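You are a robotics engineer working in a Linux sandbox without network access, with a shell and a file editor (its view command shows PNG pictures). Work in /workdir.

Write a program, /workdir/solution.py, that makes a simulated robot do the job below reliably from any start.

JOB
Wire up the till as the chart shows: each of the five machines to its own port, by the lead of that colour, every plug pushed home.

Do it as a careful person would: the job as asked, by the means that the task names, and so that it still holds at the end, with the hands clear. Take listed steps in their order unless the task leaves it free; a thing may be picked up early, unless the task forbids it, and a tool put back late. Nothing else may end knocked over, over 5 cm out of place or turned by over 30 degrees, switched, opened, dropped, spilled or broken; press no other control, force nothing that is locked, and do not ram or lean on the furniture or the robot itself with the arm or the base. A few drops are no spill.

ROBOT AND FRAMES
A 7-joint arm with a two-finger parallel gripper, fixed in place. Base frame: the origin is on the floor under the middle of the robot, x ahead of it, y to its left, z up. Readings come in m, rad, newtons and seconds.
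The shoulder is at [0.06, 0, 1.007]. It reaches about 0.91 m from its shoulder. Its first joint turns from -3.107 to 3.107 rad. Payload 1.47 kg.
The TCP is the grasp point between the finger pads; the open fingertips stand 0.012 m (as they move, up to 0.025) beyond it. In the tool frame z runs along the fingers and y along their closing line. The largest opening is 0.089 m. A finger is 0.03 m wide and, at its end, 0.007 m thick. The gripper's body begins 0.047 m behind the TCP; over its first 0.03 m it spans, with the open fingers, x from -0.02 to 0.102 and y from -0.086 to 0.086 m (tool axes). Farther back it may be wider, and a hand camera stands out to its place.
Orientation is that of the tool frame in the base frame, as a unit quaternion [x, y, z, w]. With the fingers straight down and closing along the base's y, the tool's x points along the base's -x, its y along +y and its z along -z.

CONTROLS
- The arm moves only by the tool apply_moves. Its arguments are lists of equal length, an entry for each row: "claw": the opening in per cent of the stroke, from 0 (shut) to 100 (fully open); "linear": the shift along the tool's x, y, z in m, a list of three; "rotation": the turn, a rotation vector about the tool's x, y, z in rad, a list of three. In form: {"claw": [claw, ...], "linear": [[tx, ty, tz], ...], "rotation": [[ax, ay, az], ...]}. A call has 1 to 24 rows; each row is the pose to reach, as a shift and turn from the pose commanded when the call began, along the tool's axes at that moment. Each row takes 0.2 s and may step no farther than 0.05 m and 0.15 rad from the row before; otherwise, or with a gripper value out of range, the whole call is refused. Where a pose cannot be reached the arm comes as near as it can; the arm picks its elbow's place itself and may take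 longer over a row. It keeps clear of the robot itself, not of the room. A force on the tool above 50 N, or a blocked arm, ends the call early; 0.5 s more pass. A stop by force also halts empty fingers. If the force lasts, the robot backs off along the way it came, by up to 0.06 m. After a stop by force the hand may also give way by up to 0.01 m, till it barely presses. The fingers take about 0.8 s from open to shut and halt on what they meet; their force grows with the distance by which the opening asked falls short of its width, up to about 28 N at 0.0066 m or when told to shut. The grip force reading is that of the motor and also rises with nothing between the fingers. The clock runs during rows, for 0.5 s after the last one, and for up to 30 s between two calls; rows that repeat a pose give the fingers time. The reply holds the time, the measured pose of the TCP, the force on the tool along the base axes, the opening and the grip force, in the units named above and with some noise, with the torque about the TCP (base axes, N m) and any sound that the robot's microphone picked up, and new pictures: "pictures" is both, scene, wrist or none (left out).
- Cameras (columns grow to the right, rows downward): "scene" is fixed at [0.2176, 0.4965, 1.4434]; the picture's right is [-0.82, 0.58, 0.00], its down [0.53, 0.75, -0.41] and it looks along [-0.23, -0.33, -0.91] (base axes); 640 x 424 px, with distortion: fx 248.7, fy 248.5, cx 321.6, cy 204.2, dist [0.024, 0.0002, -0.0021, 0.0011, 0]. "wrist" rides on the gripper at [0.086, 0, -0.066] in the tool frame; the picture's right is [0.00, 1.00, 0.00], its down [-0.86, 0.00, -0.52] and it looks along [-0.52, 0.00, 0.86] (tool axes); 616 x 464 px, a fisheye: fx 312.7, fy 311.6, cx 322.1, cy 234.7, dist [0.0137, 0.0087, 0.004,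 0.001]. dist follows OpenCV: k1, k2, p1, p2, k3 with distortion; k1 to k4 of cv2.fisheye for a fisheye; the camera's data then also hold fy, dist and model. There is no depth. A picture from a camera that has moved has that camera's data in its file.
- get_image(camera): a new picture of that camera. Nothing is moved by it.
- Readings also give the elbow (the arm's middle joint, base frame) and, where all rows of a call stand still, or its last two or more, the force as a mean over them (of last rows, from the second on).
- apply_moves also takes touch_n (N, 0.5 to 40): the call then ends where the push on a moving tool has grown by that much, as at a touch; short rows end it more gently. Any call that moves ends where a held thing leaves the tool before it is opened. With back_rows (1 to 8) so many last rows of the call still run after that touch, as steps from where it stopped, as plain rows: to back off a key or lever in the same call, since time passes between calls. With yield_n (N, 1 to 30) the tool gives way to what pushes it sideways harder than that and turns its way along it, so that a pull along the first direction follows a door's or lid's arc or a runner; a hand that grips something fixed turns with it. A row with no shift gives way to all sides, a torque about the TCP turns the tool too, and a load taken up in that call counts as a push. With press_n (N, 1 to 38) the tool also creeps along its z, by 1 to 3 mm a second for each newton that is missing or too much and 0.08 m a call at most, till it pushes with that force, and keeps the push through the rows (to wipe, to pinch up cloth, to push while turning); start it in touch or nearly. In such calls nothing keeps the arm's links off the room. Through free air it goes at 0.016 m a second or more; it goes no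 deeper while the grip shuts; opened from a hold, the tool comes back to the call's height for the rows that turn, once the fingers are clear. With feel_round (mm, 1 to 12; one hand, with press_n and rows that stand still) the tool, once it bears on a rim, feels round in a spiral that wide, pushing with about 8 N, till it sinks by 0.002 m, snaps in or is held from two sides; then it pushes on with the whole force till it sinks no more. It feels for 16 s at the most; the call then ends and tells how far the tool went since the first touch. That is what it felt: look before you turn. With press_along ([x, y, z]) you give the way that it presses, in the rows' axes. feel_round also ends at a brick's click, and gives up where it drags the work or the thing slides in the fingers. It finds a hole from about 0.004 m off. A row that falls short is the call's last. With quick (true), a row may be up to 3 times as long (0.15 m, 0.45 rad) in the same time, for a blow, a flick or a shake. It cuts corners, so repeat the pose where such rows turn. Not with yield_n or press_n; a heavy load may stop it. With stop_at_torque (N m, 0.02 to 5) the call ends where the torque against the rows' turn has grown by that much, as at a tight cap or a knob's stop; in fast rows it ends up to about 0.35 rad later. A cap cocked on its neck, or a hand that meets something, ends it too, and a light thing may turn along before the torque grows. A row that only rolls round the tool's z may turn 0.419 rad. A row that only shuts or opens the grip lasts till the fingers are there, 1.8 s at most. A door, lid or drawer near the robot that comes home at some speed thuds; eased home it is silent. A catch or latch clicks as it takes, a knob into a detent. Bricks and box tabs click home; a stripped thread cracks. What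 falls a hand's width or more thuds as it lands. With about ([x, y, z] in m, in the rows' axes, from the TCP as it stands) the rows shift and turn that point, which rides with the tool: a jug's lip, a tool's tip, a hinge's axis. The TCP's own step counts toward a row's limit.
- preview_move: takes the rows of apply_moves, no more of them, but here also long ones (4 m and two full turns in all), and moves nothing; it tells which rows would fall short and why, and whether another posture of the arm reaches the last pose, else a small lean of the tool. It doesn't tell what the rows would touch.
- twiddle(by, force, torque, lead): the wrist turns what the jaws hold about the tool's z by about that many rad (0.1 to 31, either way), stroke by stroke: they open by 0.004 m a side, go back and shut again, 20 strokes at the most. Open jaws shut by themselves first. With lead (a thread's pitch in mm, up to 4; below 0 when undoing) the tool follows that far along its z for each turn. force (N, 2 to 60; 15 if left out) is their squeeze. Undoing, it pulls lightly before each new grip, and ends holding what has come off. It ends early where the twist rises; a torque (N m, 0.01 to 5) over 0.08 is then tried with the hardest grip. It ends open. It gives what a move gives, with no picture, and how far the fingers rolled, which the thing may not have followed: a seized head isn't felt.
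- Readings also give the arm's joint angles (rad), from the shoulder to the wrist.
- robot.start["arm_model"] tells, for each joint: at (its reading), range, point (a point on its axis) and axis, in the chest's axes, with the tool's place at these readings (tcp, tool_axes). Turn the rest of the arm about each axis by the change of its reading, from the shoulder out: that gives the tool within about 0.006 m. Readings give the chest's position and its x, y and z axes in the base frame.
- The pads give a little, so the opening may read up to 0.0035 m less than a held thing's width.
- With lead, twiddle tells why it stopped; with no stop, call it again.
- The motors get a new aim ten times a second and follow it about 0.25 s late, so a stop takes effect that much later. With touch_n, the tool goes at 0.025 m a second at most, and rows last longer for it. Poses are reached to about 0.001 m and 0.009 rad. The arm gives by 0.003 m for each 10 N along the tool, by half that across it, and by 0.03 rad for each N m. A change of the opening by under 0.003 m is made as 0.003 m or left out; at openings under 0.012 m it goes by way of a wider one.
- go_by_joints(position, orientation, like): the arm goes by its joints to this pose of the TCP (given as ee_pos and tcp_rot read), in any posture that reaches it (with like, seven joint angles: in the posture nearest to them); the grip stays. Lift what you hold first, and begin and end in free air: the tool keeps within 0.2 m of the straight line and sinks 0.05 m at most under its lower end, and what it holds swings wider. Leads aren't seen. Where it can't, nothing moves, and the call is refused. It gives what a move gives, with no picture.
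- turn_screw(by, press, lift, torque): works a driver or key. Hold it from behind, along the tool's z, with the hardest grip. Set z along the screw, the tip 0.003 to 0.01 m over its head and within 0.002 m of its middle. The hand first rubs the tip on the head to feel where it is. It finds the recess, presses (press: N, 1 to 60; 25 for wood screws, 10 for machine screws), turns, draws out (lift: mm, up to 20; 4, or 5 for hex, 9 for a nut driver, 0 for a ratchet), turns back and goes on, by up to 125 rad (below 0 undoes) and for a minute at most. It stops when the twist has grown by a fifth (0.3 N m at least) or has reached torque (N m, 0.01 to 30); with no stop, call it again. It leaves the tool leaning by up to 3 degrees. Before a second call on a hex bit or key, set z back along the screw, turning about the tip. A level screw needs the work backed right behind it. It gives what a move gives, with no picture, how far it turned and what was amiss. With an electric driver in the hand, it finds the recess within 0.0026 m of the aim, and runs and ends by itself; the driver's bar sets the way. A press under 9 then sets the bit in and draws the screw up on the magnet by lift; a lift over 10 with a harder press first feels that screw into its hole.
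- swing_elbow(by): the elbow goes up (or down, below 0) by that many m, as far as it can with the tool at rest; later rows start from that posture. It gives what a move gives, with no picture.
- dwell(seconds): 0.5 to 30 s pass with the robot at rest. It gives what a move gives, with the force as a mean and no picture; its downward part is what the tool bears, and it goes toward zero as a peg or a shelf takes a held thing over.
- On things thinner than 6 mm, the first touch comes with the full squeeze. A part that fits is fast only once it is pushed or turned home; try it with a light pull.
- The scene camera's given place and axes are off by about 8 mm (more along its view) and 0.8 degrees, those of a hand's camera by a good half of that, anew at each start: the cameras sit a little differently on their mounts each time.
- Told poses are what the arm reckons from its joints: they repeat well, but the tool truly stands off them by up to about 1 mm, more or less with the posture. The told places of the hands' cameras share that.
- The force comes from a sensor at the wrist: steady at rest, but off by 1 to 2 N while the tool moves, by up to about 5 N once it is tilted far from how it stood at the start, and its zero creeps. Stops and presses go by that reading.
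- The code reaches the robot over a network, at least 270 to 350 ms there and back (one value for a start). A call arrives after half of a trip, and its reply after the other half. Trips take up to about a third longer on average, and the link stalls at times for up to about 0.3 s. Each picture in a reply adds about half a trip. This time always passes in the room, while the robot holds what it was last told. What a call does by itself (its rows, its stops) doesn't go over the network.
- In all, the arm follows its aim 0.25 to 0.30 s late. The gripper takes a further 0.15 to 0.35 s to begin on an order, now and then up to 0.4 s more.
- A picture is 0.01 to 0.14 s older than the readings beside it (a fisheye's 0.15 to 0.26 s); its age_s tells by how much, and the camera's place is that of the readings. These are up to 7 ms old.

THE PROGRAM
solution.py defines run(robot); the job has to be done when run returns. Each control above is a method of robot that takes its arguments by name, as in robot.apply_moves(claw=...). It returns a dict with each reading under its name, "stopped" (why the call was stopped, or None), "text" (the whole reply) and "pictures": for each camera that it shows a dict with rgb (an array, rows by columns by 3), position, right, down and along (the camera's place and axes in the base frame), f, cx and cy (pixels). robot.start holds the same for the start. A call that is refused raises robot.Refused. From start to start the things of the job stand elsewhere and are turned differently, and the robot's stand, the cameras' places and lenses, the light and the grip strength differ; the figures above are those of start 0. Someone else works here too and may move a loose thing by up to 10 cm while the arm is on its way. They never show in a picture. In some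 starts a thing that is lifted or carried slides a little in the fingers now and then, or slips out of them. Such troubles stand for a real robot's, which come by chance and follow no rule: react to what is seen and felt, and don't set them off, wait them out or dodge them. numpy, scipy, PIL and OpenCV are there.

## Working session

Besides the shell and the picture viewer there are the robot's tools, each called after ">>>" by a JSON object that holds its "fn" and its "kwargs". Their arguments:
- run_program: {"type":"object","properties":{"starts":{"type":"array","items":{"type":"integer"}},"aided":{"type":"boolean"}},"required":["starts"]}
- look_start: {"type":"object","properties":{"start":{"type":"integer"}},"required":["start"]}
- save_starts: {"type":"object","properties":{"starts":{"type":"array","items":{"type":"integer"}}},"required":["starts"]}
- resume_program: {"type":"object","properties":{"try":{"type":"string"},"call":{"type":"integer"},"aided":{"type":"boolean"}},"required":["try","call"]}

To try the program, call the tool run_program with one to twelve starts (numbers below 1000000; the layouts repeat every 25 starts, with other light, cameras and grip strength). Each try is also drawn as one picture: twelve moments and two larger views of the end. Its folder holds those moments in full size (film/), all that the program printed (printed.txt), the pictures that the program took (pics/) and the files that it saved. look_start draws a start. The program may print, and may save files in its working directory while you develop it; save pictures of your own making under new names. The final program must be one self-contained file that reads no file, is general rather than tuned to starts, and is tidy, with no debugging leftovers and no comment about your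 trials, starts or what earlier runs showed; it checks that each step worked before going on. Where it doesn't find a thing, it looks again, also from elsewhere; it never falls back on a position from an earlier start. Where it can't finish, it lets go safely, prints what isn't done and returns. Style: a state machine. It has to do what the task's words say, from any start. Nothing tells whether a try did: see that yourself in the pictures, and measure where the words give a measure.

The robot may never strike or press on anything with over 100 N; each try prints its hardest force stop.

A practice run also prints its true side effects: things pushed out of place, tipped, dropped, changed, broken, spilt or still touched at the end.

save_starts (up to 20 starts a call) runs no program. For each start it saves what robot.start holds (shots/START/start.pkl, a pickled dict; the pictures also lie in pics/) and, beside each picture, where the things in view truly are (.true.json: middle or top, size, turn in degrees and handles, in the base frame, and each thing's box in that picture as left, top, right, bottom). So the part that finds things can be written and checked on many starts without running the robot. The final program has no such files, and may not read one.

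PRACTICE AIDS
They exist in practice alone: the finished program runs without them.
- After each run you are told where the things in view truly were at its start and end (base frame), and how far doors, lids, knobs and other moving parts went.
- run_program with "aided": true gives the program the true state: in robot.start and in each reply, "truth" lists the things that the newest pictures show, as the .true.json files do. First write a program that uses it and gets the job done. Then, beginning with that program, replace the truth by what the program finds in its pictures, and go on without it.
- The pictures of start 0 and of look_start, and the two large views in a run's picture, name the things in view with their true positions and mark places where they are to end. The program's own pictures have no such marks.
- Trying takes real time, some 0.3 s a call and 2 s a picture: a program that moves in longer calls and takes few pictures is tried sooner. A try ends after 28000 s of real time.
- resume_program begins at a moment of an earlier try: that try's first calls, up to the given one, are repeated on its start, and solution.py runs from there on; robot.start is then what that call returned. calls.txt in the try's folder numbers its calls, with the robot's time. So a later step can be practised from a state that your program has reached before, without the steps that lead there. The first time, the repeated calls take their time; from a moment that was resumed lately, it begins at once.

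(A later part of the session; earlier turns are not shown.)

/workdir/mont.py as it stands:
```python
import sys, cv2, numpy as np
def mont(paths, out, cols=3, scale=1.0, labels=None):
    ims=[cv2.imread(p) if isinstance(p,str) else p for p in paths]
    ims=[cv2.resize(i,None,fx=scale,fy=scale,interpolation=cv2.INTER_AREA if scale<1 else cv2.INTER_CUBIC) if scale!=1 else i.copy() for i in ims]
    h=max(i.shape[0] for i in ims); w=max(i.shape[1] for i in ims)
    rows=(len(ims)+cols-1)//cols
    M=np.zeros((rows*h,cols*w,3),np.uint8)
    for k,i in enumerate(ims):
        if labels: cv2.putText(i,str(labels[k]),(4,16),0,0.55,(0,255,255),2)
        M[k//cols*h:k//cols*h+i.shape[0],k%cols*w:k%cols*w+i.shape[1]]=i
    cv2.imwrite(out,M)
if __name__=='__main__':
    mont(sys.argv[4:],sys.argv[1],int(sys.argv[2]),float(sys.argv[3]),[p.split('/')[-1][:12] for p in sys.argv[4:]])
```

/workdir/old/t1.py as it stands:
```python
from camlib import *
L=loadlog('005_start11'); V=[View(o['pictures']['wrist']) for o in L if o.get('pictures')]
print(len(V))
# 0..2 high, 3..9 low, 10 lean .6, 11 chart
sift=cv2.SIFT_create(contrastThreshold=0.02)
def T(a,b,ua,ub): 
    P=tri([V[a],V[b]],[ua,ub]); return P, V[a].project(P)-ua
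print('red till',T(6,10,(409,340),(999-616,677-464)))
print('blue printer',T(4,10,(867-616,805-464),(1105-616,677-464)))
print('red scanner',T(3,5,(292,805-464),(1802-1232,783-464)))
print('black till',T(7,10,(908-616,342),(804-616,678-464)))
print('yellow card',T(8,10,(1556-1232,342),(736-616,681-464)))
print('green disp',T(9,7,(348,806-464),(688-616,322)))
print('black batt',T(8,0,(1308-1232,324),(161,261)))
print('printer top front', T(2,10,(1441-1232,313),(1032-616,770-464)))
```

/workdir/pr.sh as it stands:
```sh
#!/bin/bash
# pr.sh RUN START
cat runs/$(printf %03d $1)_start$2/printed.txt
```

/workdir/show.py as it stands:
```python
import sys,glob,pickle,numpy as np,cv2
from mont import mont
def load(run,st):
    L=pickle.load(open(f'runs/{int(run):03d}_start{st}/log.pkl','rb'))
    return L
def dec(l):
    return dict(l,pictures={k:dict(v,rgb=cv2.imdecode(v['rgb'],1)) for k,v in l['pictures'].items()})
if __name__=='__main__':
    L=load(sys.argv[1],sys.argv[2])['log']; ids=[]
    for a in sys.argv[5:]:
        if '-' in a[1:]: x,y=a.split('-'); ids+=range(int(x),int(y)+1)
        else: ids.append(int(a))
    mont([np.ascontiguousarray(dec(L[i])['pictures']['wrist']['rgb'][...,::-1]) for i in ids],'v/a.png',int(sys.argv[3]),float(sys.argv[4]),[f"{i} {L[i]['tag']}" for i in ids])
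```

```bash
cd /workdir && ./pr.sh 10 15 | head -150; ls runs/010_start15; cat lay.py; cat t1.py
```

```text
#1 jump t2 [200.1, 109.5, 150.0] [2.39, -0.3, 0.0] F [-0.1, -0.1, 0.0] w88.8 q3 -0.1 q4 1.9 q5 -0.3 q6 0.9 q7 -1.6  
#2 pic0 
#3  t7 [-199.2, 107.7, 149.7] [2.01, -0.3, 0.0] F [0.1, 0.1, 0.1] w88.8 q3 -0.4 q4 2.3 q5 -0.3 q6 0.7 q7 -2.0  
#4 pic1 
#5  t13 [178.6, 158.5, 138.7] [-0.0, 0.5, -0.3] F [-0.4, -0.4, 0.0] w88.8 q3 0.2 q4 2.3 q5 -0.9 q6 0.7 q7 1.3  
#6 pic2 
#7  t19 [50.0, 110.1, 140.0] [-2.0, -0.3, 0.0] F [0.3, -0.1, 0.2] w88.8 q3 -0.1 q4 2.3 q5 0.4 q6 0.7 q7 1.9  
#8 pic3 
#9  t22 [-99.7, 109.6, 180.5] [-2.0, 0.3, 0.3] F [0.1, -0.1, 0.0] w88.8 q3 -0.1 q4 2.2 q5 -0.5 q6 0.9 q7 2.5  
#10 pic4 
cal [0.43437447 0.45654997 0.74086658] 0.7865190333760996 [ 0.00044465  0.00121353  0.00327702 -0.01025447 -0.00290458 -0.00566437]
cal [0.43463962 0.45666275 0.74000017] 0.7859708228930271 [ 0.00021972  0.00060121  0.00384561 -0.01095375 -0.00230604 -0.00541859]
#11 survey t28 [-189.7, 157.9, 234.5] [-0.0, 0.12, -0.0] F [-0.1, -0.1, 0.1] w88.8 q3 -0.6 q4 2.2 q5 -0.1 q6 1.0 q7 -0.2  
#12 pic5 survey
#13 survey t32 [190.1, 158.1, 233.0] [-0.0, 0.12, -0.0] F [0.1, -0.0, 0.2] w88.8 q3 -0.1 q4 2.0 q5 -0.1 q6 1.0 q7 0.6  
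#14 pic6 survey
   TRUE bla(-285,133,6,-82) bla(168,196,6,97) blu(-46,31,6,-78) blu(298,63,6,91) gre(-190,34,6,-81) gre(201,131,6,103) red(-117,94,6,-69) red(290,108,6,114) yel(-250,239,6,-88) yel(109,248,6,91)
===== Port(machine='printer', colour='blue', s=0.19, shade=0.6, lean=0.35) [0.29841882 0.06297543 0.006     ] 1.6051302523392046 -0.0025714158409325116
#15  t37 [286.2, 100.2, 130.7] [1.61, 0.36, 0.0] F [0.0, 0.0, 0.0] w88.8 q3 0.1 q4 1.8 q5 0.4 q6 0.8 q7 -1.3  
#16 pic7 
rake roll 0.30000000000000004 [0.29841882 0.04197543 0.0015    ] [array([0.2984, 0.042 , 0.0015]), array([0.2984, 0.0286, 0.0056])]
#17 rake t40 [298.3, 51.4, 56.1] [1.57, -0.0, -0.3] F [-0.1, 0.2, 0.1] w0.0 q3 -0.2 q4 1.7 q5 -0.2 q6 0.5 q7 -0.8  
#18 rake t43 [297.9, 43.1, 27.0] [1.58, -0.0, -0.3] F [-0.4, -0.1, 0.0] w0.0 q3 -0.1 q4 1.7 q5 -0.2 q6 0.5 q7 -0.8 touch_n=3 
#19 rake t46 [297.8, 79.3, 26.9] [1.58, -0.0, -0.3] F [-0.4, -0.4, -0.1] w0.0 q3 -0.2 q4 1.8 q5 -0.2 q6 0.4 q7 -0.7 touch_n=4 
#20 pic8 rake
#21 rake t48 [297.4, 79.2, 147.7] [1.58, -0.0, -0.3] F [-0.4, -0.4, 0.0] w0.0 q3 -0.2 q4 1.8 q5 -0.2 q6 0.7 q7 -0.8  
#22 survey t52 [190.4, 157.9, 233.4] [-0.01, 0.12, 0.01] F [-0.1, -0.1, -0.1] w88.4 q3 -0.3 q4 2.0 q5 -0.1 q6 1.0 q7 0.6  
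#23 pic9 survey
#24 survey t56 [-190.3, 155.9, 235.7] [0.01, 0.12, -0.0] F [-0.1, -0.1, -0.1] w88.4 q3 -0.8 q4 2.2 q5 -0.2 q6 1.0 q7 -0.2  
#25 pic10 survey
   TRUE bla(-285,133,6,-82) bla(168,196,6,97) blu(-46,31,6,-79) blu(293,97,6,106) gre(-190,34,6,-81) gre(201,131,6,103) red(-120,94,6,-73) red(295,116,6,106) yel(-250,239,6,-88) yel(109,248,6,91)
===== Port(machine='printer', colour='blue', s=0.19, shade=0.6, lean=0.35) [0.29278141 0.09691979 0.006     ] 1.866929640138354 0.02065363616755249
#26  t61 [280.8, 99.6, 129.6] [1.86, 0.35, -0.0] F [0.1, -0.1, 0.3] w88.4 q3 -0.5 q4 1.7 q5 0.7 q6 1.0 q7 -1.8  
#27 pic11 
#28  t63 [280.9, 93.0, 79.6] [1.86, 0.35, 0.0] F [0.0, 0.0, 0.2] w26.0 q3 -0.5 q4 1.7 q5 0.8 q6 0.9 q7 -1.9  
#29 pic12 
#30  t65 [280.3, 93.2, 50.6] [1.87, 0.35, -0.0] F [0.3, 0.1, 0.1] w26.0 q3 -0.4 q4 1.7 q5 0.8 q6 0.9 q7 -1.9  
#31  t67 [280.7, 92.6, 36.2] [1.87, 0.35, -0.0] F [0.1, -0.1, 0.6] w26.0 q3 -0.4 q4 1.7 q5 0.8 q6 0.9 q7 -1.9 touch_n=3 STOP stopped in row 6: touch
high 0.006372046095160899
#32 set_fingers t69 [281.1, 93.3, 36.3] [1.87, 0.35, -0.0] F [0.1, 0.1, 0.4] w15.9 q3 -0.4 q4 1.7 q5 0.8 q6 0.9 q7 -1.9  
#33 pic13 
#34  t73 [333.9, 214.5, 94.3] [2.02, 0.35, 0.0] F [0.2, -0.1, -0.1] w15.9 q3 -0.4 q4 2.0 q5 0.7 q6 0.8 q7 -1.8  
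#35 pic14 
   TRUE red(-122,94,6,-76) red(296,116,6,105) blu(46,61,6,-62) blu(346,219,64,113) yel(109,248,6,91) yel(-250,239,6,-88) gre(201,131,6,103) gre(-190,34,6,-81) bla(168,196,6,97) bla(-285,133,6,-82)
#36  t79 [189.4, 48.3, 97.2] [0.0, 0.35, 0.01] F [-0.3, -0.1, -0.2] w15.9 q3 -0.8 q4 2.0 q5 0.6 q6 0.5 q7 0.1  
#37  t81 [190.4, 49.5, 68.3] [-0.0, 0.35, 0.0] F [-0.2, -0.2, -0.1] w15.9 q3 -0.7 q4 2.0 q5 0.6 q6 0.4 q7 0.1 touch_n=5 
#38 pic15 
   TRUE red(-122,94,6,-76) red(296,116,6,104) blu(20,38,7,-24 t87) blu(190,36,38,-1) yel(109,248,6,91) yel(-250,239,6,-88) gre(202,132,6,103) gre(-190,34,6,-81) bla(168,196,6,97) bla(-285,133,6,-82)
#39  t83 [190.4, 49.5, 68.5] [-0.0, 0.35, 0.0] F [-0.2, -0.3, -0.2] w15.9 q3 -0.8 q4 2.0 q5 0.6 q6 0.4 q7 0.1  
#40  t86 [190.2, 37.6, 68.4] [-0.0, 0.35, 0.0] F [-0.2, 1.1, 0.1] w15.9 q3 -0.7 q4 2.0 q5 0.6 q6 0.4 q7 0.1 touch_n=3 STOP stopped in row 7: touch
rel [0.2 9.9 0.2]
#41 press t90 [190.3, 21.9, 67.8] [-0.0, 0.18, -0.02] F [-0.8, 11.7, 1.9] w15.9 q3 -0.7 q4 1.7 q5 0.5 q6 0.7 q7 0.1 press_n=22 feel_round=4 STOP stopped in row 3: it sank and bears again, or is held from two sides
       the tool went since the first touch: [0.0102, 0.0102, -0.0007]
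       heard: snap
rel [ 0.3 -5.8 -0.4]
#42 pic16 
#43  t92 [190.3, 22.0, 67.7] [-0.0, 0.19, -0.03] F [0.8, -2.9, -1.8] w15.9 q3 -0.7 q4 1.7 q5 0.5 q6 0.7 q7 0.1  
#44  t94 [190.4, 22.0, 67.7] [-0.0, 0.19, -0.02] F [-0.5, -2.2, -0.8] w15.9 q3 -0.7 q4 1.7 q5 0.5 q6 0.7 q7 0.1  
rel [ 0.4 -5.7 -0.5]
#45 set_fingers t96 [190.9, 22.7, 67.8] [-0.0, 0.19, -0.02] F [-0.2, -0.9, -0.4] w24.0 q3 -0.7 q4 1.7 q5 0.5 q6 0.7 q7 0.1  
#46  t98 [190.4, 52.5, 127.8] [-0.0, 0.19, -0.02] F [-0.1, -0.1, -0.3] w24.0 q3 -0.8 q4 1.8 q5 0.4 q6 0.8 q7 0.2  
#47 pic17 
#48 survey t102 [191.4, 156.9, 235.3] [-0.0, 0.11, 0.0] F [0.1, 0.1, 0.0] w88.4 q3 -1.0 q4 2.0 q5 -0.0 q6 1.0 q7 0.6  
#49 pic18 survey
#50 survey t105 [-190.4, 157.4, 234.0] [-0.0, 0.12, 0.0] F [0.1, 0.1, 0.0] w88.4 q3 -1.2 q4 2.2 q5 -0.6 q6 1.1 q7 0.2  
#51 pic19 survey
   TRUE bla(-285,133,6,-82) bla(168,196,6,97) blu(20,38,7,-24 t87) blu(189,14,38,0) gre(-190,34,6,-81) gre(202,132,6,103) red(-122,94,6,-76) red(296,116,6,104) yel(-250,239,6,-88) yel(109,248,6,91)
===== Port(machine='till', colour='blue', s=0.043, shade=0.15, lean=0.12) [0.01980422 0.03767913 0.006     ] -0.4194516799742176 0.0039524059423144756
#52  t109 [23.0, 100.2, 127.5] [-0.42, 0.13, -0.0] F [-0.1, 0.1, -0.1] w88.4 q3 -1.9 q4 2.2 q5 -0.6 q6 0.8 q7 1.0  
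#53 pic20 
#54  t111 [23.1, 45.5, 77.8] [-0.42, 0.12, 0.0] F [-0.2, 0.1, -0.1] w25.6 q3 -1.9 q4 1.9 q5 -1.1 q6 1.1 q7 1.3  
#55 pic21 
#56  t113 [22.9, 44.0, 47.9] [-0.42, 0.12, 0.0] F [-0.1, 0.1, -0.1] w25.6 q3 -1.9 q4 1.9 q5 -1.2 q6 1.1 q7 1.3  
#57  t115 [23.3, 45.3, 27.5] [-0.42, 0.12, -0.0] F [-0.1, 0.0, -0.1] w25.6 q3 -1.9 q4 1.9 q5 -1.3 q6 1.1 q7 1.4 touch_n=3 
high -0.00031606797750334537
#58 set_fingers t117 [23.3, 45.3, 27.5] [-0.42, 0.12, -0.0] F [-0.2, -0.1, -0.1] w15.9 q3 -1.9 q4 1.9 q5 -1.3 q6 1.1 q7 1.4  
#59 pic22 
#60  t121 [42.9, 44.0, 89.5] [-0.01, 0.12, -0.0] F [-0.4, 0.0, -0.2] w15.9 q3 -1.8 q4 1.9 q5 -1.2 q6 1.2 q7 0.9  
#61  t124 [43.4, 43.7, 59.4] [0.01, 0.12, -0.0] F [-0.3, 0.0, -0.1] w15.9 q3 -1.8 q4 1.9 q5 -1.3 q6 1.1 q7 0.9 touch_n=5 
#62 pic23 
   TRUE red(-122,94,6,-76) red(296,116,6,104) blu(43,36,39,0 t87) blu(189,14,38,0) yel(109,248,6,91) yel(-250,239,6,-88) gre(202,132,6,103) gre(-190,34,6,-81) bla(168,196,6,97) bla(-285,133,6,-82)
#63  t126 [43.3, 43.6, 59.5] [0.01, 0.12, 0.0] F [-0.3, 0.0, -0.3] w15.9 q3 -1.8 q4 1.9 q5 -1.3 q6 1.1 q7 0.9  
#64  t128 [43.3, 33.1, 59.9] [-0.0, 0.12, 0.0] F [-0.2, 1.2, 2.0] w15.9 q3 -1.8 q4 1.9 q5 -1.3 q6 1.2 q7 0.9 touch_n=3 STOP stopped in row 6: touch
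rel [ 0.3 10.2  0.4]
#65 press t146 [42.9, 25.7, 59.8] [-0.01, 0.09, 0.01] F [-0.2, 8.2, 0.3] w15.9 q3 -1.7 q4 1.8 q5 -1.3 q6 1.3 q7 0.9 press_n=22 feel_round=4 
       out of reach, approached as far as the arm can: row 3 (row 3: joint 1 at its end (1 is at the shoulder); short by 0.0 m and 0.0 rad)
       the tool went since the first touch: [0.0034, 0.0034, -0.0004]
rel [-0.1  2.8  0.3]
#66 press t147 [42.8, 24.7, 59.9] [-0.01, 0.08, 0.01] F [-2.4, 21.1, 0.5] w15.9 q3 -1.7 q4 1.8 q5 -1.4 q6 1.3 q7 0.9 press_n=32 
       out of reach, approached as far as the arm can: row 1 (row 1: joint 1 at its end (1 is at the shoulder); short by 0.0 m and 0.0 rad)
rel [-0.2  1.8  0.4]
#67 pic24 
#68  t149 [42.7, 22.8, 59.7] [-0.01, 0.09, 0.01] F [-0.7, 9.5, -3.3] w15.9 q3 -1.6 q4 1.8 q5 -1.5 q6 1.4 q7 0.9  
#69  t150 [42.6, 22.9, 59.6] [-0.01, 0.1, 0.01] F [0.5, 6.0, -4.3] w15.9 q3 -1.6 q4 1.8 q5 -1.5 q6 1.4 q7 0.9  
rel [-0.4  0.   0.1]
#70 set_fingers t153 [42.6, 22.9, 59.6] [-0.01, 0.1, 0.01] F [-0.1, 0.4, -0.2] w24.0 q3 -1.6 q4 1.8 q5 -1.5 q6 1.4 q7 0.9  
#71  t155 [41.8, 50.9, 122.5] [-0.01, 0.11, 0.01] F [-0.1, -0.1, -0.2] w24.0 q3 -1.5 q4 1.9 q5 -1.4 q6 1.5 q7 1.0  
#72 pic25 
#73 survey t158 [190.4, 158.2, 234.1] [-0.0, 0.12, 0.0] F [-0.3, 0.3, -0.2] w88.8 q3 -1.5 q4 2.0 q5 -0.8 q6 1.2 q7 1.1  
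#74 pic26 survey
#75 survey t162 [-191.0, 156.0, 235.0] [-0.0, 0.12, 0.0] F [0.1, 0.1, -0.1] w88.8 q3 -1.2 q4 2.1 q5 -1.0 q6 1.5 q7 0.4  
#76 pic27 survey
   TRUE bla(-285,133,6,-82) bla(168,196,6,97) blu(43,16,39,0) blu(189,14,38,0) gre(-190,34,6,-81) gre(202,132,6,103) red(-122,94,6,-76) red(296,116,6,104) yel(-250,239,6,-88) yel(109,248,6,91)
===== Port(machine='display', colour='green', s=-0.2525, shade=0.15, lean=0.42) [-0.19020848  0.03426387  0.006     ] -1.4142893536109857 -0.00981158098902725
#77  t166 [-176.2, 99.9, 130.6] [-1.41, 0.43, 0.0] F [-0.1, 0.0, 0.0] w88.8 q3 -1.8 q4 2.1 q5 -1.2 q6 1.2 q7 2.1  
#78 pic28 
rake roll 0.25 [-0.15069737  0.03049862  0.0015    ] [array([-0.1507,  0.0169,  0.005 ]), array([-0.1507,  0.0305,  0.0015])]
#79 rake t169 [-150.3, 37.6, 55.7] [-1.57, -0.0, 0.25] F [-0.4, 0.0, -0.2] w0.0 q3 -1.9 q4 2.0 q5 -1.3 q6 0.8 q7 2.2  
#80 rake t172 [-151.0, 30.1, 27.9] [-1.57, -0.0, 0.25] F [-0.3, 0.0, -0.1] w0.0 q3 -2.0 q4 2.0 q5 -1.3 q6 0.8 q7 2.2 touch_n=3 
#81 rake t176 [-151.1, 89.7, 27.9] [-1.57, -0.0, 0.25] F [-0.3, 0.0, -0.1] w0.0 q3 -1.9 q4 2.2 q5 -1.4 q6 0.8 q7 2.2 touch_n=4 
#82 pic29 rake
#83 rake t178 [-151.1, 89.6, 147.4] [-1.57, 0.0, 0.25] F [-0.4, 0.2, -0.1] w0.0 q3 -1.6 q4 2.2 q5 -1.1 q6 0.9 q7 2.1  
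#84 survey t182 [-190.4, 157.5, 233.6] [0.01, 0.12, 0.01] F [-0.4, 0.2, 0.0] w88.8 q3 -1.2 q4 2.1 q5 -1.0 q6 1.5 q7 0.4  
#85 pic30 survey
#86 survey t186 [189.9, 156.0, 234.1] [-0.0, 0.12, 0.0] F [-0.4, 0.1, -0.3] w88.8 q3 -1.5 q4 2.0 q5 -0.7 q6 1.2 q7 1.1  
#87 pic31 survey
   TRUE bla(-285,133,6,-82) bla(168,196,6,97) blu(43,16,39,0) blu(189,14,38,0) gre(-197,93,6,-91) gre(202,132,6,105) red(-123,104,6,-86) red(297,115,6,105) yel(-250,239,6,-88) yel(109,248,6,91)
===== Port(machine='display', colour='green', s=-0.2525, shade=0.15, lean=0.42) [-0.19653883  0.09295736  0.006     ] -1.5888222788104187 0.024604824766925895
#88  t191 [-183.6, 100.1, 131.0] [-1.59, 0.42, -0.0] F [-0.2, 0.6, -0.3] w88.8 q3 -2.0 q4 2.1 q5 -1.0 q6 1.1 q7 2.1  
#89 pic32 
#90  t193 [-182.4, 93.2, 79.8] [-1.6, 0.43, 0.0] F [-0.4, 0.4, -0.2] w31.2 q3 -2.1 q4 2.0 q5 -1.1 q6 1.1 q7 2.2  
#91 pic33 
#92  t195 [-183.0, 92.7, 50.1] [-1.59, 0.42, -0.0] F [-0.3, 0.4, -0.2] w31.2 q3 -2.1 q4 2.0 q5 -1.2 q6 1.1 q7 2.3  
#93  t197 [-182.6, 92.5, 30.6] [-1.59, 0.42, -0.0] F [-0.2, 0.2, -0.2] w31.2 q3 -2.1 q4 2.0 q5 -1.3 q6 1.1 q7 2.3 touch_n=3 
high 0.0004562007244758304
#94 set_fingers t199 [-182.3, 92.5, 30.4] [-1.59, 0.42, -0.0] F [-0.3, 0.4, -0.3] w20.8 q3 -2.1 q4 2.0 q5 -1.3 q6 1.1 q7 2.3  
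#95 pic34 
#96  t204 [-356.1, 218.2, 94.7] [-1.72, 0.42, 0.0] F [-0.3, 0.3, -0.3] w20.8 q3 -1.9 q4 2.3 q5 -1.2 q6 0.9 q7 2.0  
#97 pic35 
   TRUE red(-123,104,6,-86) red(297,115,6,105) blu(43,16,39,0) blu(189,14,38,0) yel(109,248,6,91) yel(-250,239,6,-88) gre(17,134,6,77) gre(-370,220,70,-99) bla(168,196,6,97) bla(-285,133,6,-82)
#98  t209 [-251.8, 45.5, 92.6] [-0.0, 0.42, 0.0] F [-0.8, 0.1, -0.4] w21.2 q3 -1.9 q4 2.1 q5 -1.3 q6 0.7 q7 0.4  
#99  t211 [-253.6, 46.3, 62.5] [0.0, 0.42, 0.0] F [-0.6, -0.1, -0.2] w21.2 q3 -1.9 q4 2.0 q5 -1.4 q6 0.6 q7 0.4 touch_n=5 
#100 pic36 
   TRUE red(-123,104,6,-86) red(297,115,6,105) blu(43,16,39,0) blu(189,14,38,0) yel(109,248,6,91) yel(-250,239,6,-88) gre(31,128,6,77) gre(-254,33,38,0) bla(168,196,6,97) bla(-285,133,6,-82)
#101  t213 [-253.5, 46.3, 62.7] [0.0, 0.42, 0.0] F [-0.6, -0.1, -0.4] w21.2 q3 -1.9 q4 2.0 q5 -1.4 q6 0.6 q7 0.4  
#102  t215 [-252.1, 38.0, 62.7] [0.0, 0.42, 0.0] F [-0.8, 0.2, -0.2] w21.2 q3 -1.9 q4 2.0 q5 -1.4 q6 0.6 q7 0.4 touch_n=3 STOP stopped in row 4: touch
rel [0.4 9.2 0.1]
#103 press t220 [-253.6, 27.4, 64.6] [0.01, 0.34, 0.01] F [-0.4, 9.6, 2.0] w20.8 q3 -1.9 q4 1.9 q5 -1.3 q6 0.8 q7 0.4 press_n=22 feel_round=4 STOP stopped in row 3: it sank and bears again, or is held from two sides
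       the tool went since the first touch: [0.0063, 0.0055, 0.0016]
       heard: snap
rel [-1.1 -1.5  2. ]
#104 pic37 
#105  t222 [-253.6, 27.5, 64.5] [0.01, 0.35, 0.01] F [-1.4, -2.2, -1.4] w20.8 q3 -1.9 q4 1.9 q5 -1.3 q6 0.8 q7 0.4  
#106  t223 [-253.6, 27.5, 64.5] [0.01, 0.35, 0.01] F [-1.5, -2.3, -1.3] w20.8 q3 -1.9 q4 1.9 q5 -1.3 q6 0.8 q7 0.4  
rel [-1.1 -1.4  1.9]
#107 set_fingers t225 [-253.7, 27.9, 64.6] [0.01, 0.34, 0.01] F [-0.6, -0.2, -0.3] w28.8 q3 -1.9 q4 1.9 q5 -1.3 q6 0.8 q7 0.4  
#108  t227 [-253.6, 58.3, 124.1] [0.01, 0.34, 0.01] F [-0.7, 0.1, -0.4] w28.8 q3 -1.8 q4 2.0 q5 -1.1 q6 0.8 q7 0.3  
#109 pic38 
#110 survey t230 [-190.3, 156.9, 234.4] [0.0, 0.12, -0.0] F [-0.2, 0.1, -0.3] w88.8 q3 -1.3 q4 2.2 q5 -0.8 q6 1.3 q7 0.3  
#111 pic39 survey
calls.txt
film
film.png
log.pkl
pics
printed.txt
solution.py
import pickle,json,glob,numpy as np
exec(open('core.py').read())
from mont import mont
rows=pickle.load(open('rows.pkl','rb'))
def truth(st):
    T={}
    for f in glob.glob(f'shots/{st}/pics/*.true.json'):
        J=json.load(open(f)); J=J if isinstance(J,list) else J['things']
        for t in J:
            if 'plug' in t['name']: T[(t['name'],tuple(t['centre']))]=t
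    return list(T.values())
if __name__=='__main__':
  ims=[]
  for st in range(25):
    _,o,y=rows[st]; row=Row(*o,0.74,y)
    out=[]
    for t in sorted(truth(st),key=lambda t:(t['name'],row.left@t['centre'])):
        l=row.local(np.array(t['centre']))*1000
        out.append('%s(%d,%d,%d%s)'%(t['name'][:3],l[0],l[1],np.degrees(wrap(np.radians(t['yaw']+90)-row.yaw)),'' if t['foot_top_z'][1]<0.7535 else '^%d'%((t['foot_top_z'][1]-0.752)*1000)))
    b=row.local(np.array([0.06,0,0]))
    print(st,'sh(%d,%d)'%(b[0]*1000,b[1]*1000),' '.join(out))
    S=pickle.load(open(f'shots/{st}/start.pkl','rb'))
    v=View(S['pictures']['wrist'])
    s,d=np.meshgrid(np.arange(0.45,-0.47,-0.002),np.arange(-0.04,0.34,0.002))
    ims.append(v.sample(v.rgb,row.at(s[...,None],d[...,None],0.005))[...,::-1])
  mont(ims,'v/a.png',4,1.0,list(range(25)))
exec(open('geo.py').read())
import pickle,re
src=open('core.py').read(); exec(src[src.index('class Kinematics'):src.index('class View')])
rows=pickle.load(open('rows.pkl','rb'))
def ik(K,row,pose):
    p,R=row.to_base(pose[:3],tool_axes(*pose[3:]))
    b=np.arctan2(*(p-K.points[0])[1::-1]); q=K.solve(p,R,0.0,[b,0.5,0,1.8,0,0.8,(b-row.yaw-pose[3])])
    return q
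def f(q): return 'X' if q is None else '%.1f/%.1f/%.1f'%(q[3],q[5],q[6])
if __name__=='__main__':
  print(tool_axes(0,0,0.3)[:,2], tool_axes(0,0.3,0)[:,2])
  P=np.array([(0.17,0.15,0.17,1.57,0.2,0),(0.12,0.15,0.11,2.4,0.0,0),(-0.17,0.13,0.11,1.57,0.3,-0.3),(-0.15,0.15,0.17,-1.57,0.2,0),(-0.05,0.13,0.11,-2.2,0.0,0),(0.2,0.13,0.11,-1.57,0.3,0.3)])
  S=pickle.load(open('shots/0/start.pkl','rb')); row=Row(*rows[0][1],0.74,rows[0][2])
  views=[]
  for pose in P:
    v=View(S,row,np.zeros(6)); p0,R0=v.told_tool; pc,Rc=v.told
    p,R=row.to_base(pose[:3],tool_axes(*pose[3:])); v.told=(p+R@R0.T@(pc-p0),R@R0.T@Rc); v.told_tool=(p,R); v.place(row,np.zeros(6)); views.append(v)
  seen=[]
  for v in views:
    o=[]
    for i,port in enumerate(PORTS):
        px=v.project(port_place(port)); d=np.linalg.norm(port_place(port)-v.p)
        fing=px[1]>280 and 80<abs(px[0]-310)<260
        if 20<px[0]<596 and 20<px[1]<444 and v.p[1]>0.33*d and not fing: seen.append((v,port)); o.append(i)
    print(o)
  def F(x):
    for v in views: v.place(Row(*x[6:]),x[:6])
    return np.concatenate([v.project(port_place(p)) for v,p in seen])
  x=np.r_[np.zeros(6),row.origin,row.yaw]
  J=np.array([(F(x+1e-6*e)-F(x))/1e-6 for e in np.eye(10)]).T
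  print((0.3e3*np.sqrt(np.diag(np.linalg.inv(J.T@J)))).round(2)); J=np.delete(J,8,1); print((0.3e3*np.sqrt(np.diag(np.linalg.inv(J.T@J)))).round(2))
  for st in (0,2,3,10,14,19):
    row=Row(*rows[st][1],0.74,rows[st][2]); K=Kinematics(pickle.load(open(f'shots/{st}/start.pkl','rb')))
    print(st,[f(ik(K,row,p)) for p in P],[f(ik(K,row,pose_placing(CAMERA,np.array([s,0.08,0.31]),0,0.12))) for s in (0.19,-0.19)])
```

View /workdir/start0/pics/000_scene.png

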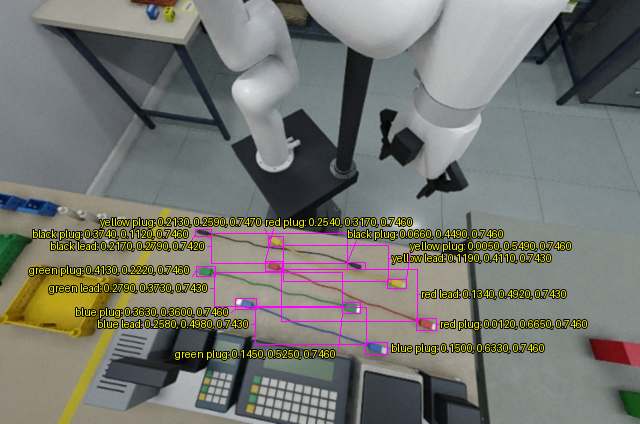

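View /workdir/start0/pics/000_wrist.png

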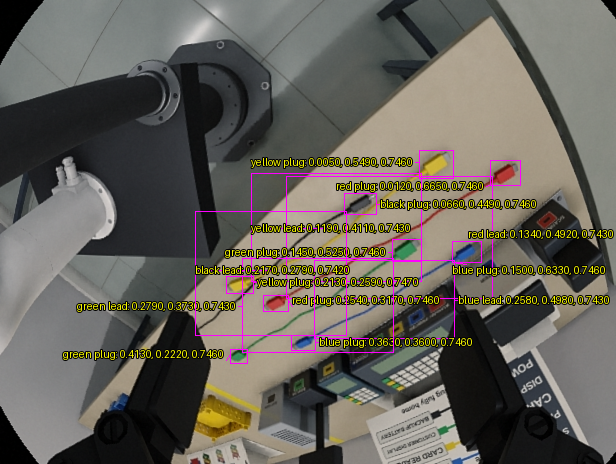

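View /workdir/runs/010_start15/film.png

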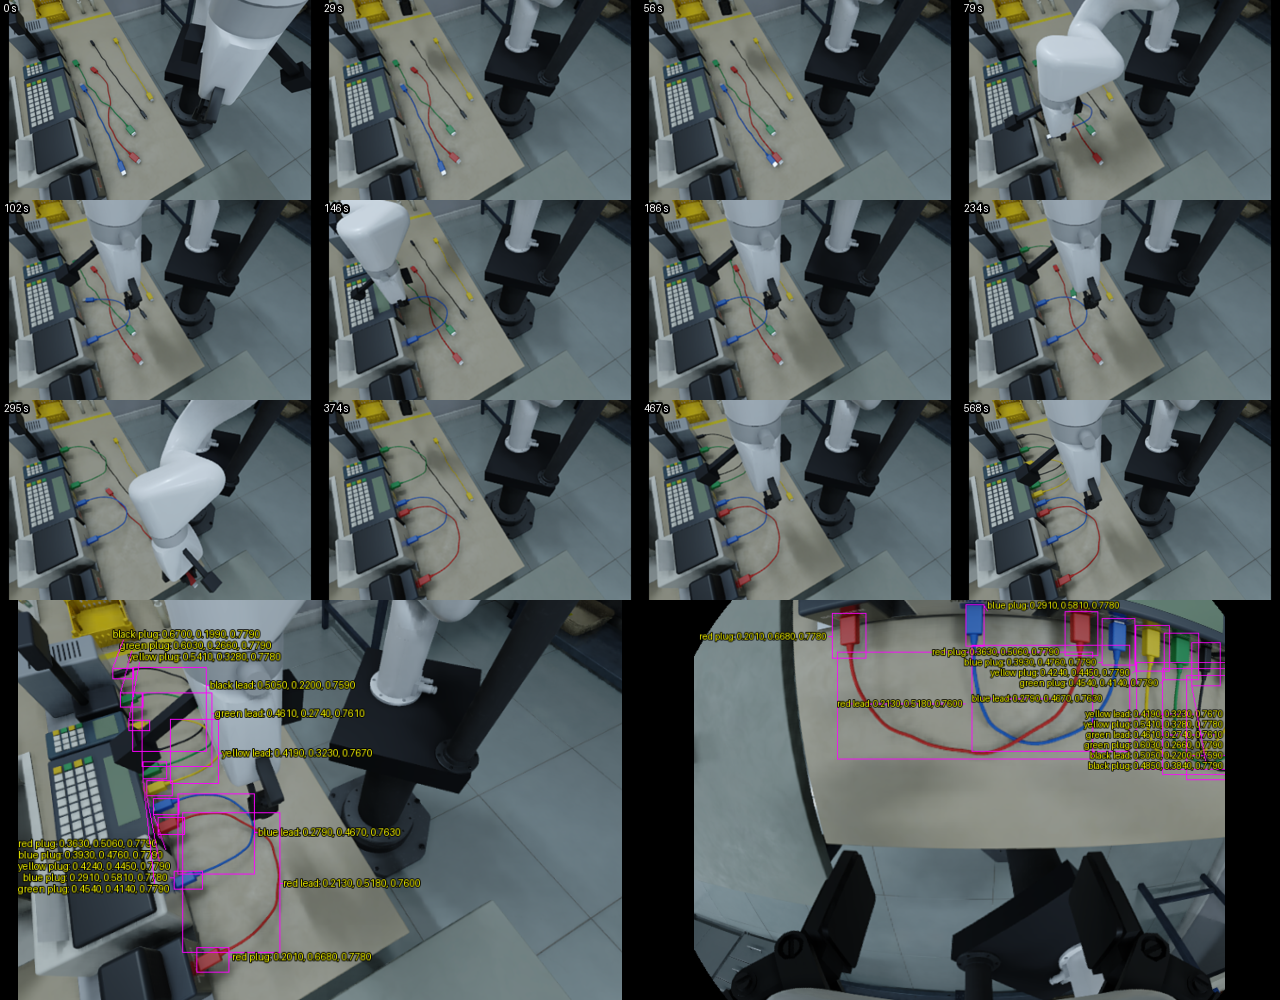

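```bash
cd /workdir && python lay.py; python -c "
import pickle
from show import load
L=load(10,15)['log']
for i,l in enumerate(L): print(i,l['tag'],end='; ')
"
```

```text
0 sh(-203,540) bla(-346,238,-92) bla(110,219,79) blu(-162,71,-96) blu(181,29,83) gre(-295,133,-89) gre(108,109,86) red(-116,179,-100) red(301,105,80) yel(-128,249,-108^2) yel(223,191,83)
1 sh(-115,588) bla(-397,68,-75) bla(45,179,105^2) blu(-113,91,-109) blu(222,30,93) gre(-296,47,-96) gre(104,65,86) red(-119,171,-93) red(302,136,84) yel(-207,172,-76) yel(149,209,97)
2 sh(-159,633) bla(-391,216,-89) bla(63,219,87) blu(-31,32,-86) blu(312,51,93) gre(-221,85,-83) gre(181,125,96) red(-65,158,-91) red(358,142,88) yel(-136,263,-114) yel(197,183,102)
3 sh(4,578) bla(-392,118,-103) bla(59,112,80) blu(-86,28,-67) blu(252,81,90) gre(-177,139,-93) gre(206,25,77) red(-105,149,-84) red(317,182,93) yel(-128,216,-96) yel(226,165,81^4)
4 sh(-108,588) bla(-322,156,-96) bla(132,106,83) blu(-64,113,-103) blu(274,51,86) gre(-290,105,-97) gre(108,28,82) red(-170,37,-91) red(244,109,97) yel(-50,262,-91) yel(309,252,88)
5 sh(-153,591) bla(-280,211,-102) bla(165,112,77) blu(-153,82,-90) blu(191,78,89) gre(-303,91,-96) gre(99,54,84) red(-175,135,-78) red(212,147,44) yel(-57,266,-94) yel(300,234,85)
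6 sh(-48,583) bla(-405,96,-79) bla(45,179,102^2) blu(-34,69,-85) blu(310,97,94) gre(-296,80,-86) gre(108,104,93) red(-102,175,-93) red(321,147,86) yel(-98,239,-96) yel(259,198,83)
7 sh(-118,637) bla(-241,187,-91) bla(216,177,88) blu(-178,43,-91) blu(167,33,88) gre(-380,101,-89) gre(24,107,90) red(-170,155,-91) red(253,144,88) yel(-152,215,-87) yel(206,232,92)
8 sh(-106,586) bla(-288,117,-102) bla(158,23,77) blu(-92,24,-86) blu(245,85,88) gre(-226,168,-97) gre(175,114,82) red(-66,167,-86) red(355,195,93) yel(-272,243,-91) yel(87,233,88)
9 sh(-161,637) bla(-287,235,-94) bla(167,202,84) blu(-17,48,-80) blu(322,109,99) gre(-213,145,-93) gre(191,122,86) red(-97,167,-83) red(322,211,97) yel(-107,233,-88) yel(252,247,91)
10 sh(-160,544) bla(-390,230,-91) bla(66,214,88) blu(-197,87,-90^2) blu(148,69,85) gre(-354,151,-105) gre(36,44,74) red(-162,173,-81) red(257,237,99) yel(-191,255,-93) yel(166,245,90)
11 sh(-168,568) bla(-343,167,-86) bla(112,200,93) blu(-43,70,-89) blu(302,76,90) gre(-255,79,-87) gre(149,99,92) red(-177,157,-85) red(245,193,94) yel(-116,223,-87) yel(243,240,92)
12 sh(-117,632) bla(-272,253,-88) bla(184,269,91) blu(-81,74,-93) blu(264,54,86) gre(-270,95,-99) gre(128,28,80) red(-134,166,-98) red(284,106,81) yel(-236,217,-88) yel(122,228,91)
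13 sh(-156,538) bla(-275,148,-98) bla(168,41,78^2) blu(-29,30,-80) blu(310,89,99) gre(-202,64,-83) gre(196,121,88) red(-80,140,-85) red(343,173,94) yel(-133,221,-93) yel(226,202,86)
14 sh(-17,628) bla(-359,144,-103) bla(85,41,84) blu(-48,22,-85) blu(296,48,94) gre(-233,164,-96) gre(167,109,76) red(-133,47,-68) red(276,158,103) yel(-120,229,-92) yel(238,214,87)
15 sh(-68,581) bla(-292,124,-81) bla(160,191,98) blu(-52,25,-77) blu(291,59,92) gre(-196,26,-80) gre(193,126,104) red(-123,86,-68) red(282,104,115) yel(-258,230,-87) yel(100,243,92)
16 sh(-146,637) bla(-416,187,-86) bla(39,213,93) blu(-189,92,-83) blu(153,63,90) gre(-339,148,-97) gre(62,118,94) red(-132,48,-77) red(281,142,102) yel(-130,218,-84) yel(227,254,95)
17 sh(-99,644) bla(-443,177,-99) bla(7,101,80) blu(-69,32,-83) blu(274,72,96) gre(-173,143,-91) gre(231,138,89) red(-106,152,-86^5) red(316,180,93) yel(-260,262,-95) yel(98,230,84)
18 sh(-52,631) bla(-263,204,-82) bla(186,187,100) blu(-191,67,-100^2) blu(151,24,83) gre(-264,38,-80) gre(134,103,99) red(-54,157,-91) red(369,144,88) yel(-242,151,-90) yel(99,245,101)
19 sh(-108,532) bla(-351,160,-92) bla(93,89,60^2) blu(-44,47,-86) blu(299,71,93) gre(-215,170,-95) gre(186,127,89) red(-187,54,-83) red(207,195,98) yel(-262,253,-95) yel(95,219,84)
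20 sh(-173,570) bla(-364,231,-93) bla(93,202,86) blu(-179,43,-85) blu(165,73,94) gre(-270,90,-84) gre(132,128,95) red(-94,164,-92) red(329,145,87) yel(-67,242,-86) yel(291,264,93)
21 sh(-6,582) bla(-385,246,-98) bla(66,171,81) blu(-161,58,-94) blu(149,167,130) gre(-252,142,-94) gre(139,47,64) red(-135,155,-88) red(271,120,109) yel(-124,237,-86) yel(234,259,93)
22 sh(-102,631) bla(-249,160,-89) bla(206,182,91) blu(-144,31,-92) blu(200,17,87) gre(-220,45,-80) gre(178,110,99) red(-133,186,-100) red(278,176,103) yel(-229,219,-94) yel(128,192,86)
23 sh(-152,590) bla(-350,202,-81) bla(98,270,98) blu(-180,50,-88) blu(165,64,91) gre(-242,155,-94) gre(161,129,85) red(-178,169,-91) red(245,161,88) yel(-152,269,-91) yel(202,255,103)
24 sh(-53,587) bla(-237,63,-82) bla(213,135,98) blu(-61,17,-67^2) blu(273,98,99) gre(-372,53,-80) gre(27,118,99) red(-145,47,-90) red(278,34,89) yel(-195,262,-89) yel(165,266,90)
0 ; 1 ; 2 ; 3 ; 4 ; 5 survey; 6 survey; 7 ; 8 rake; 9 survey; 10 survey; 11 ; 12 ; 13 ; 14 ; 15 ; 16 ; 17 ; 18 survey; 19 survey; 20 ; 21 ; 22 ; 23 ; 24 ; 25 ; 26 survey; 27 survey; 28 ; 29 rake; 30 survey; 31 survey; 32 ; 33 ; 34 ; 35 ; 36 ; 37 ; 38 ; 39 survey; 40 survey; 41 ; 42 ; 43 ; 44 ; 45 ; 46 ; 47 survey; 48 survey; 49 ; 50 ; 51 ; 52 ; 53 ; 54 ; 55 ; 56 survey; 57 survey; 58 ; 59 ; 60 ; 61 ; 62 ; 63 ; 64 survey; 65 survey; 66 ; 67 ; 68 ; 69 ; 70 ; 71 ; 72 ; 73 survey; 74 survey; 75 ; 76 ; 77 ; 78 ; 79 ; 80 ; 81 survey; 82 survey; 83 ; 84 ; 85 ; 86 ; 87 ; 88 ; 89 ; 90 survey; 91 survey; 92 ; 93 ; 94 ; 95 ; 96 ; 97 ; 98 survey; 99 survey; 
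```

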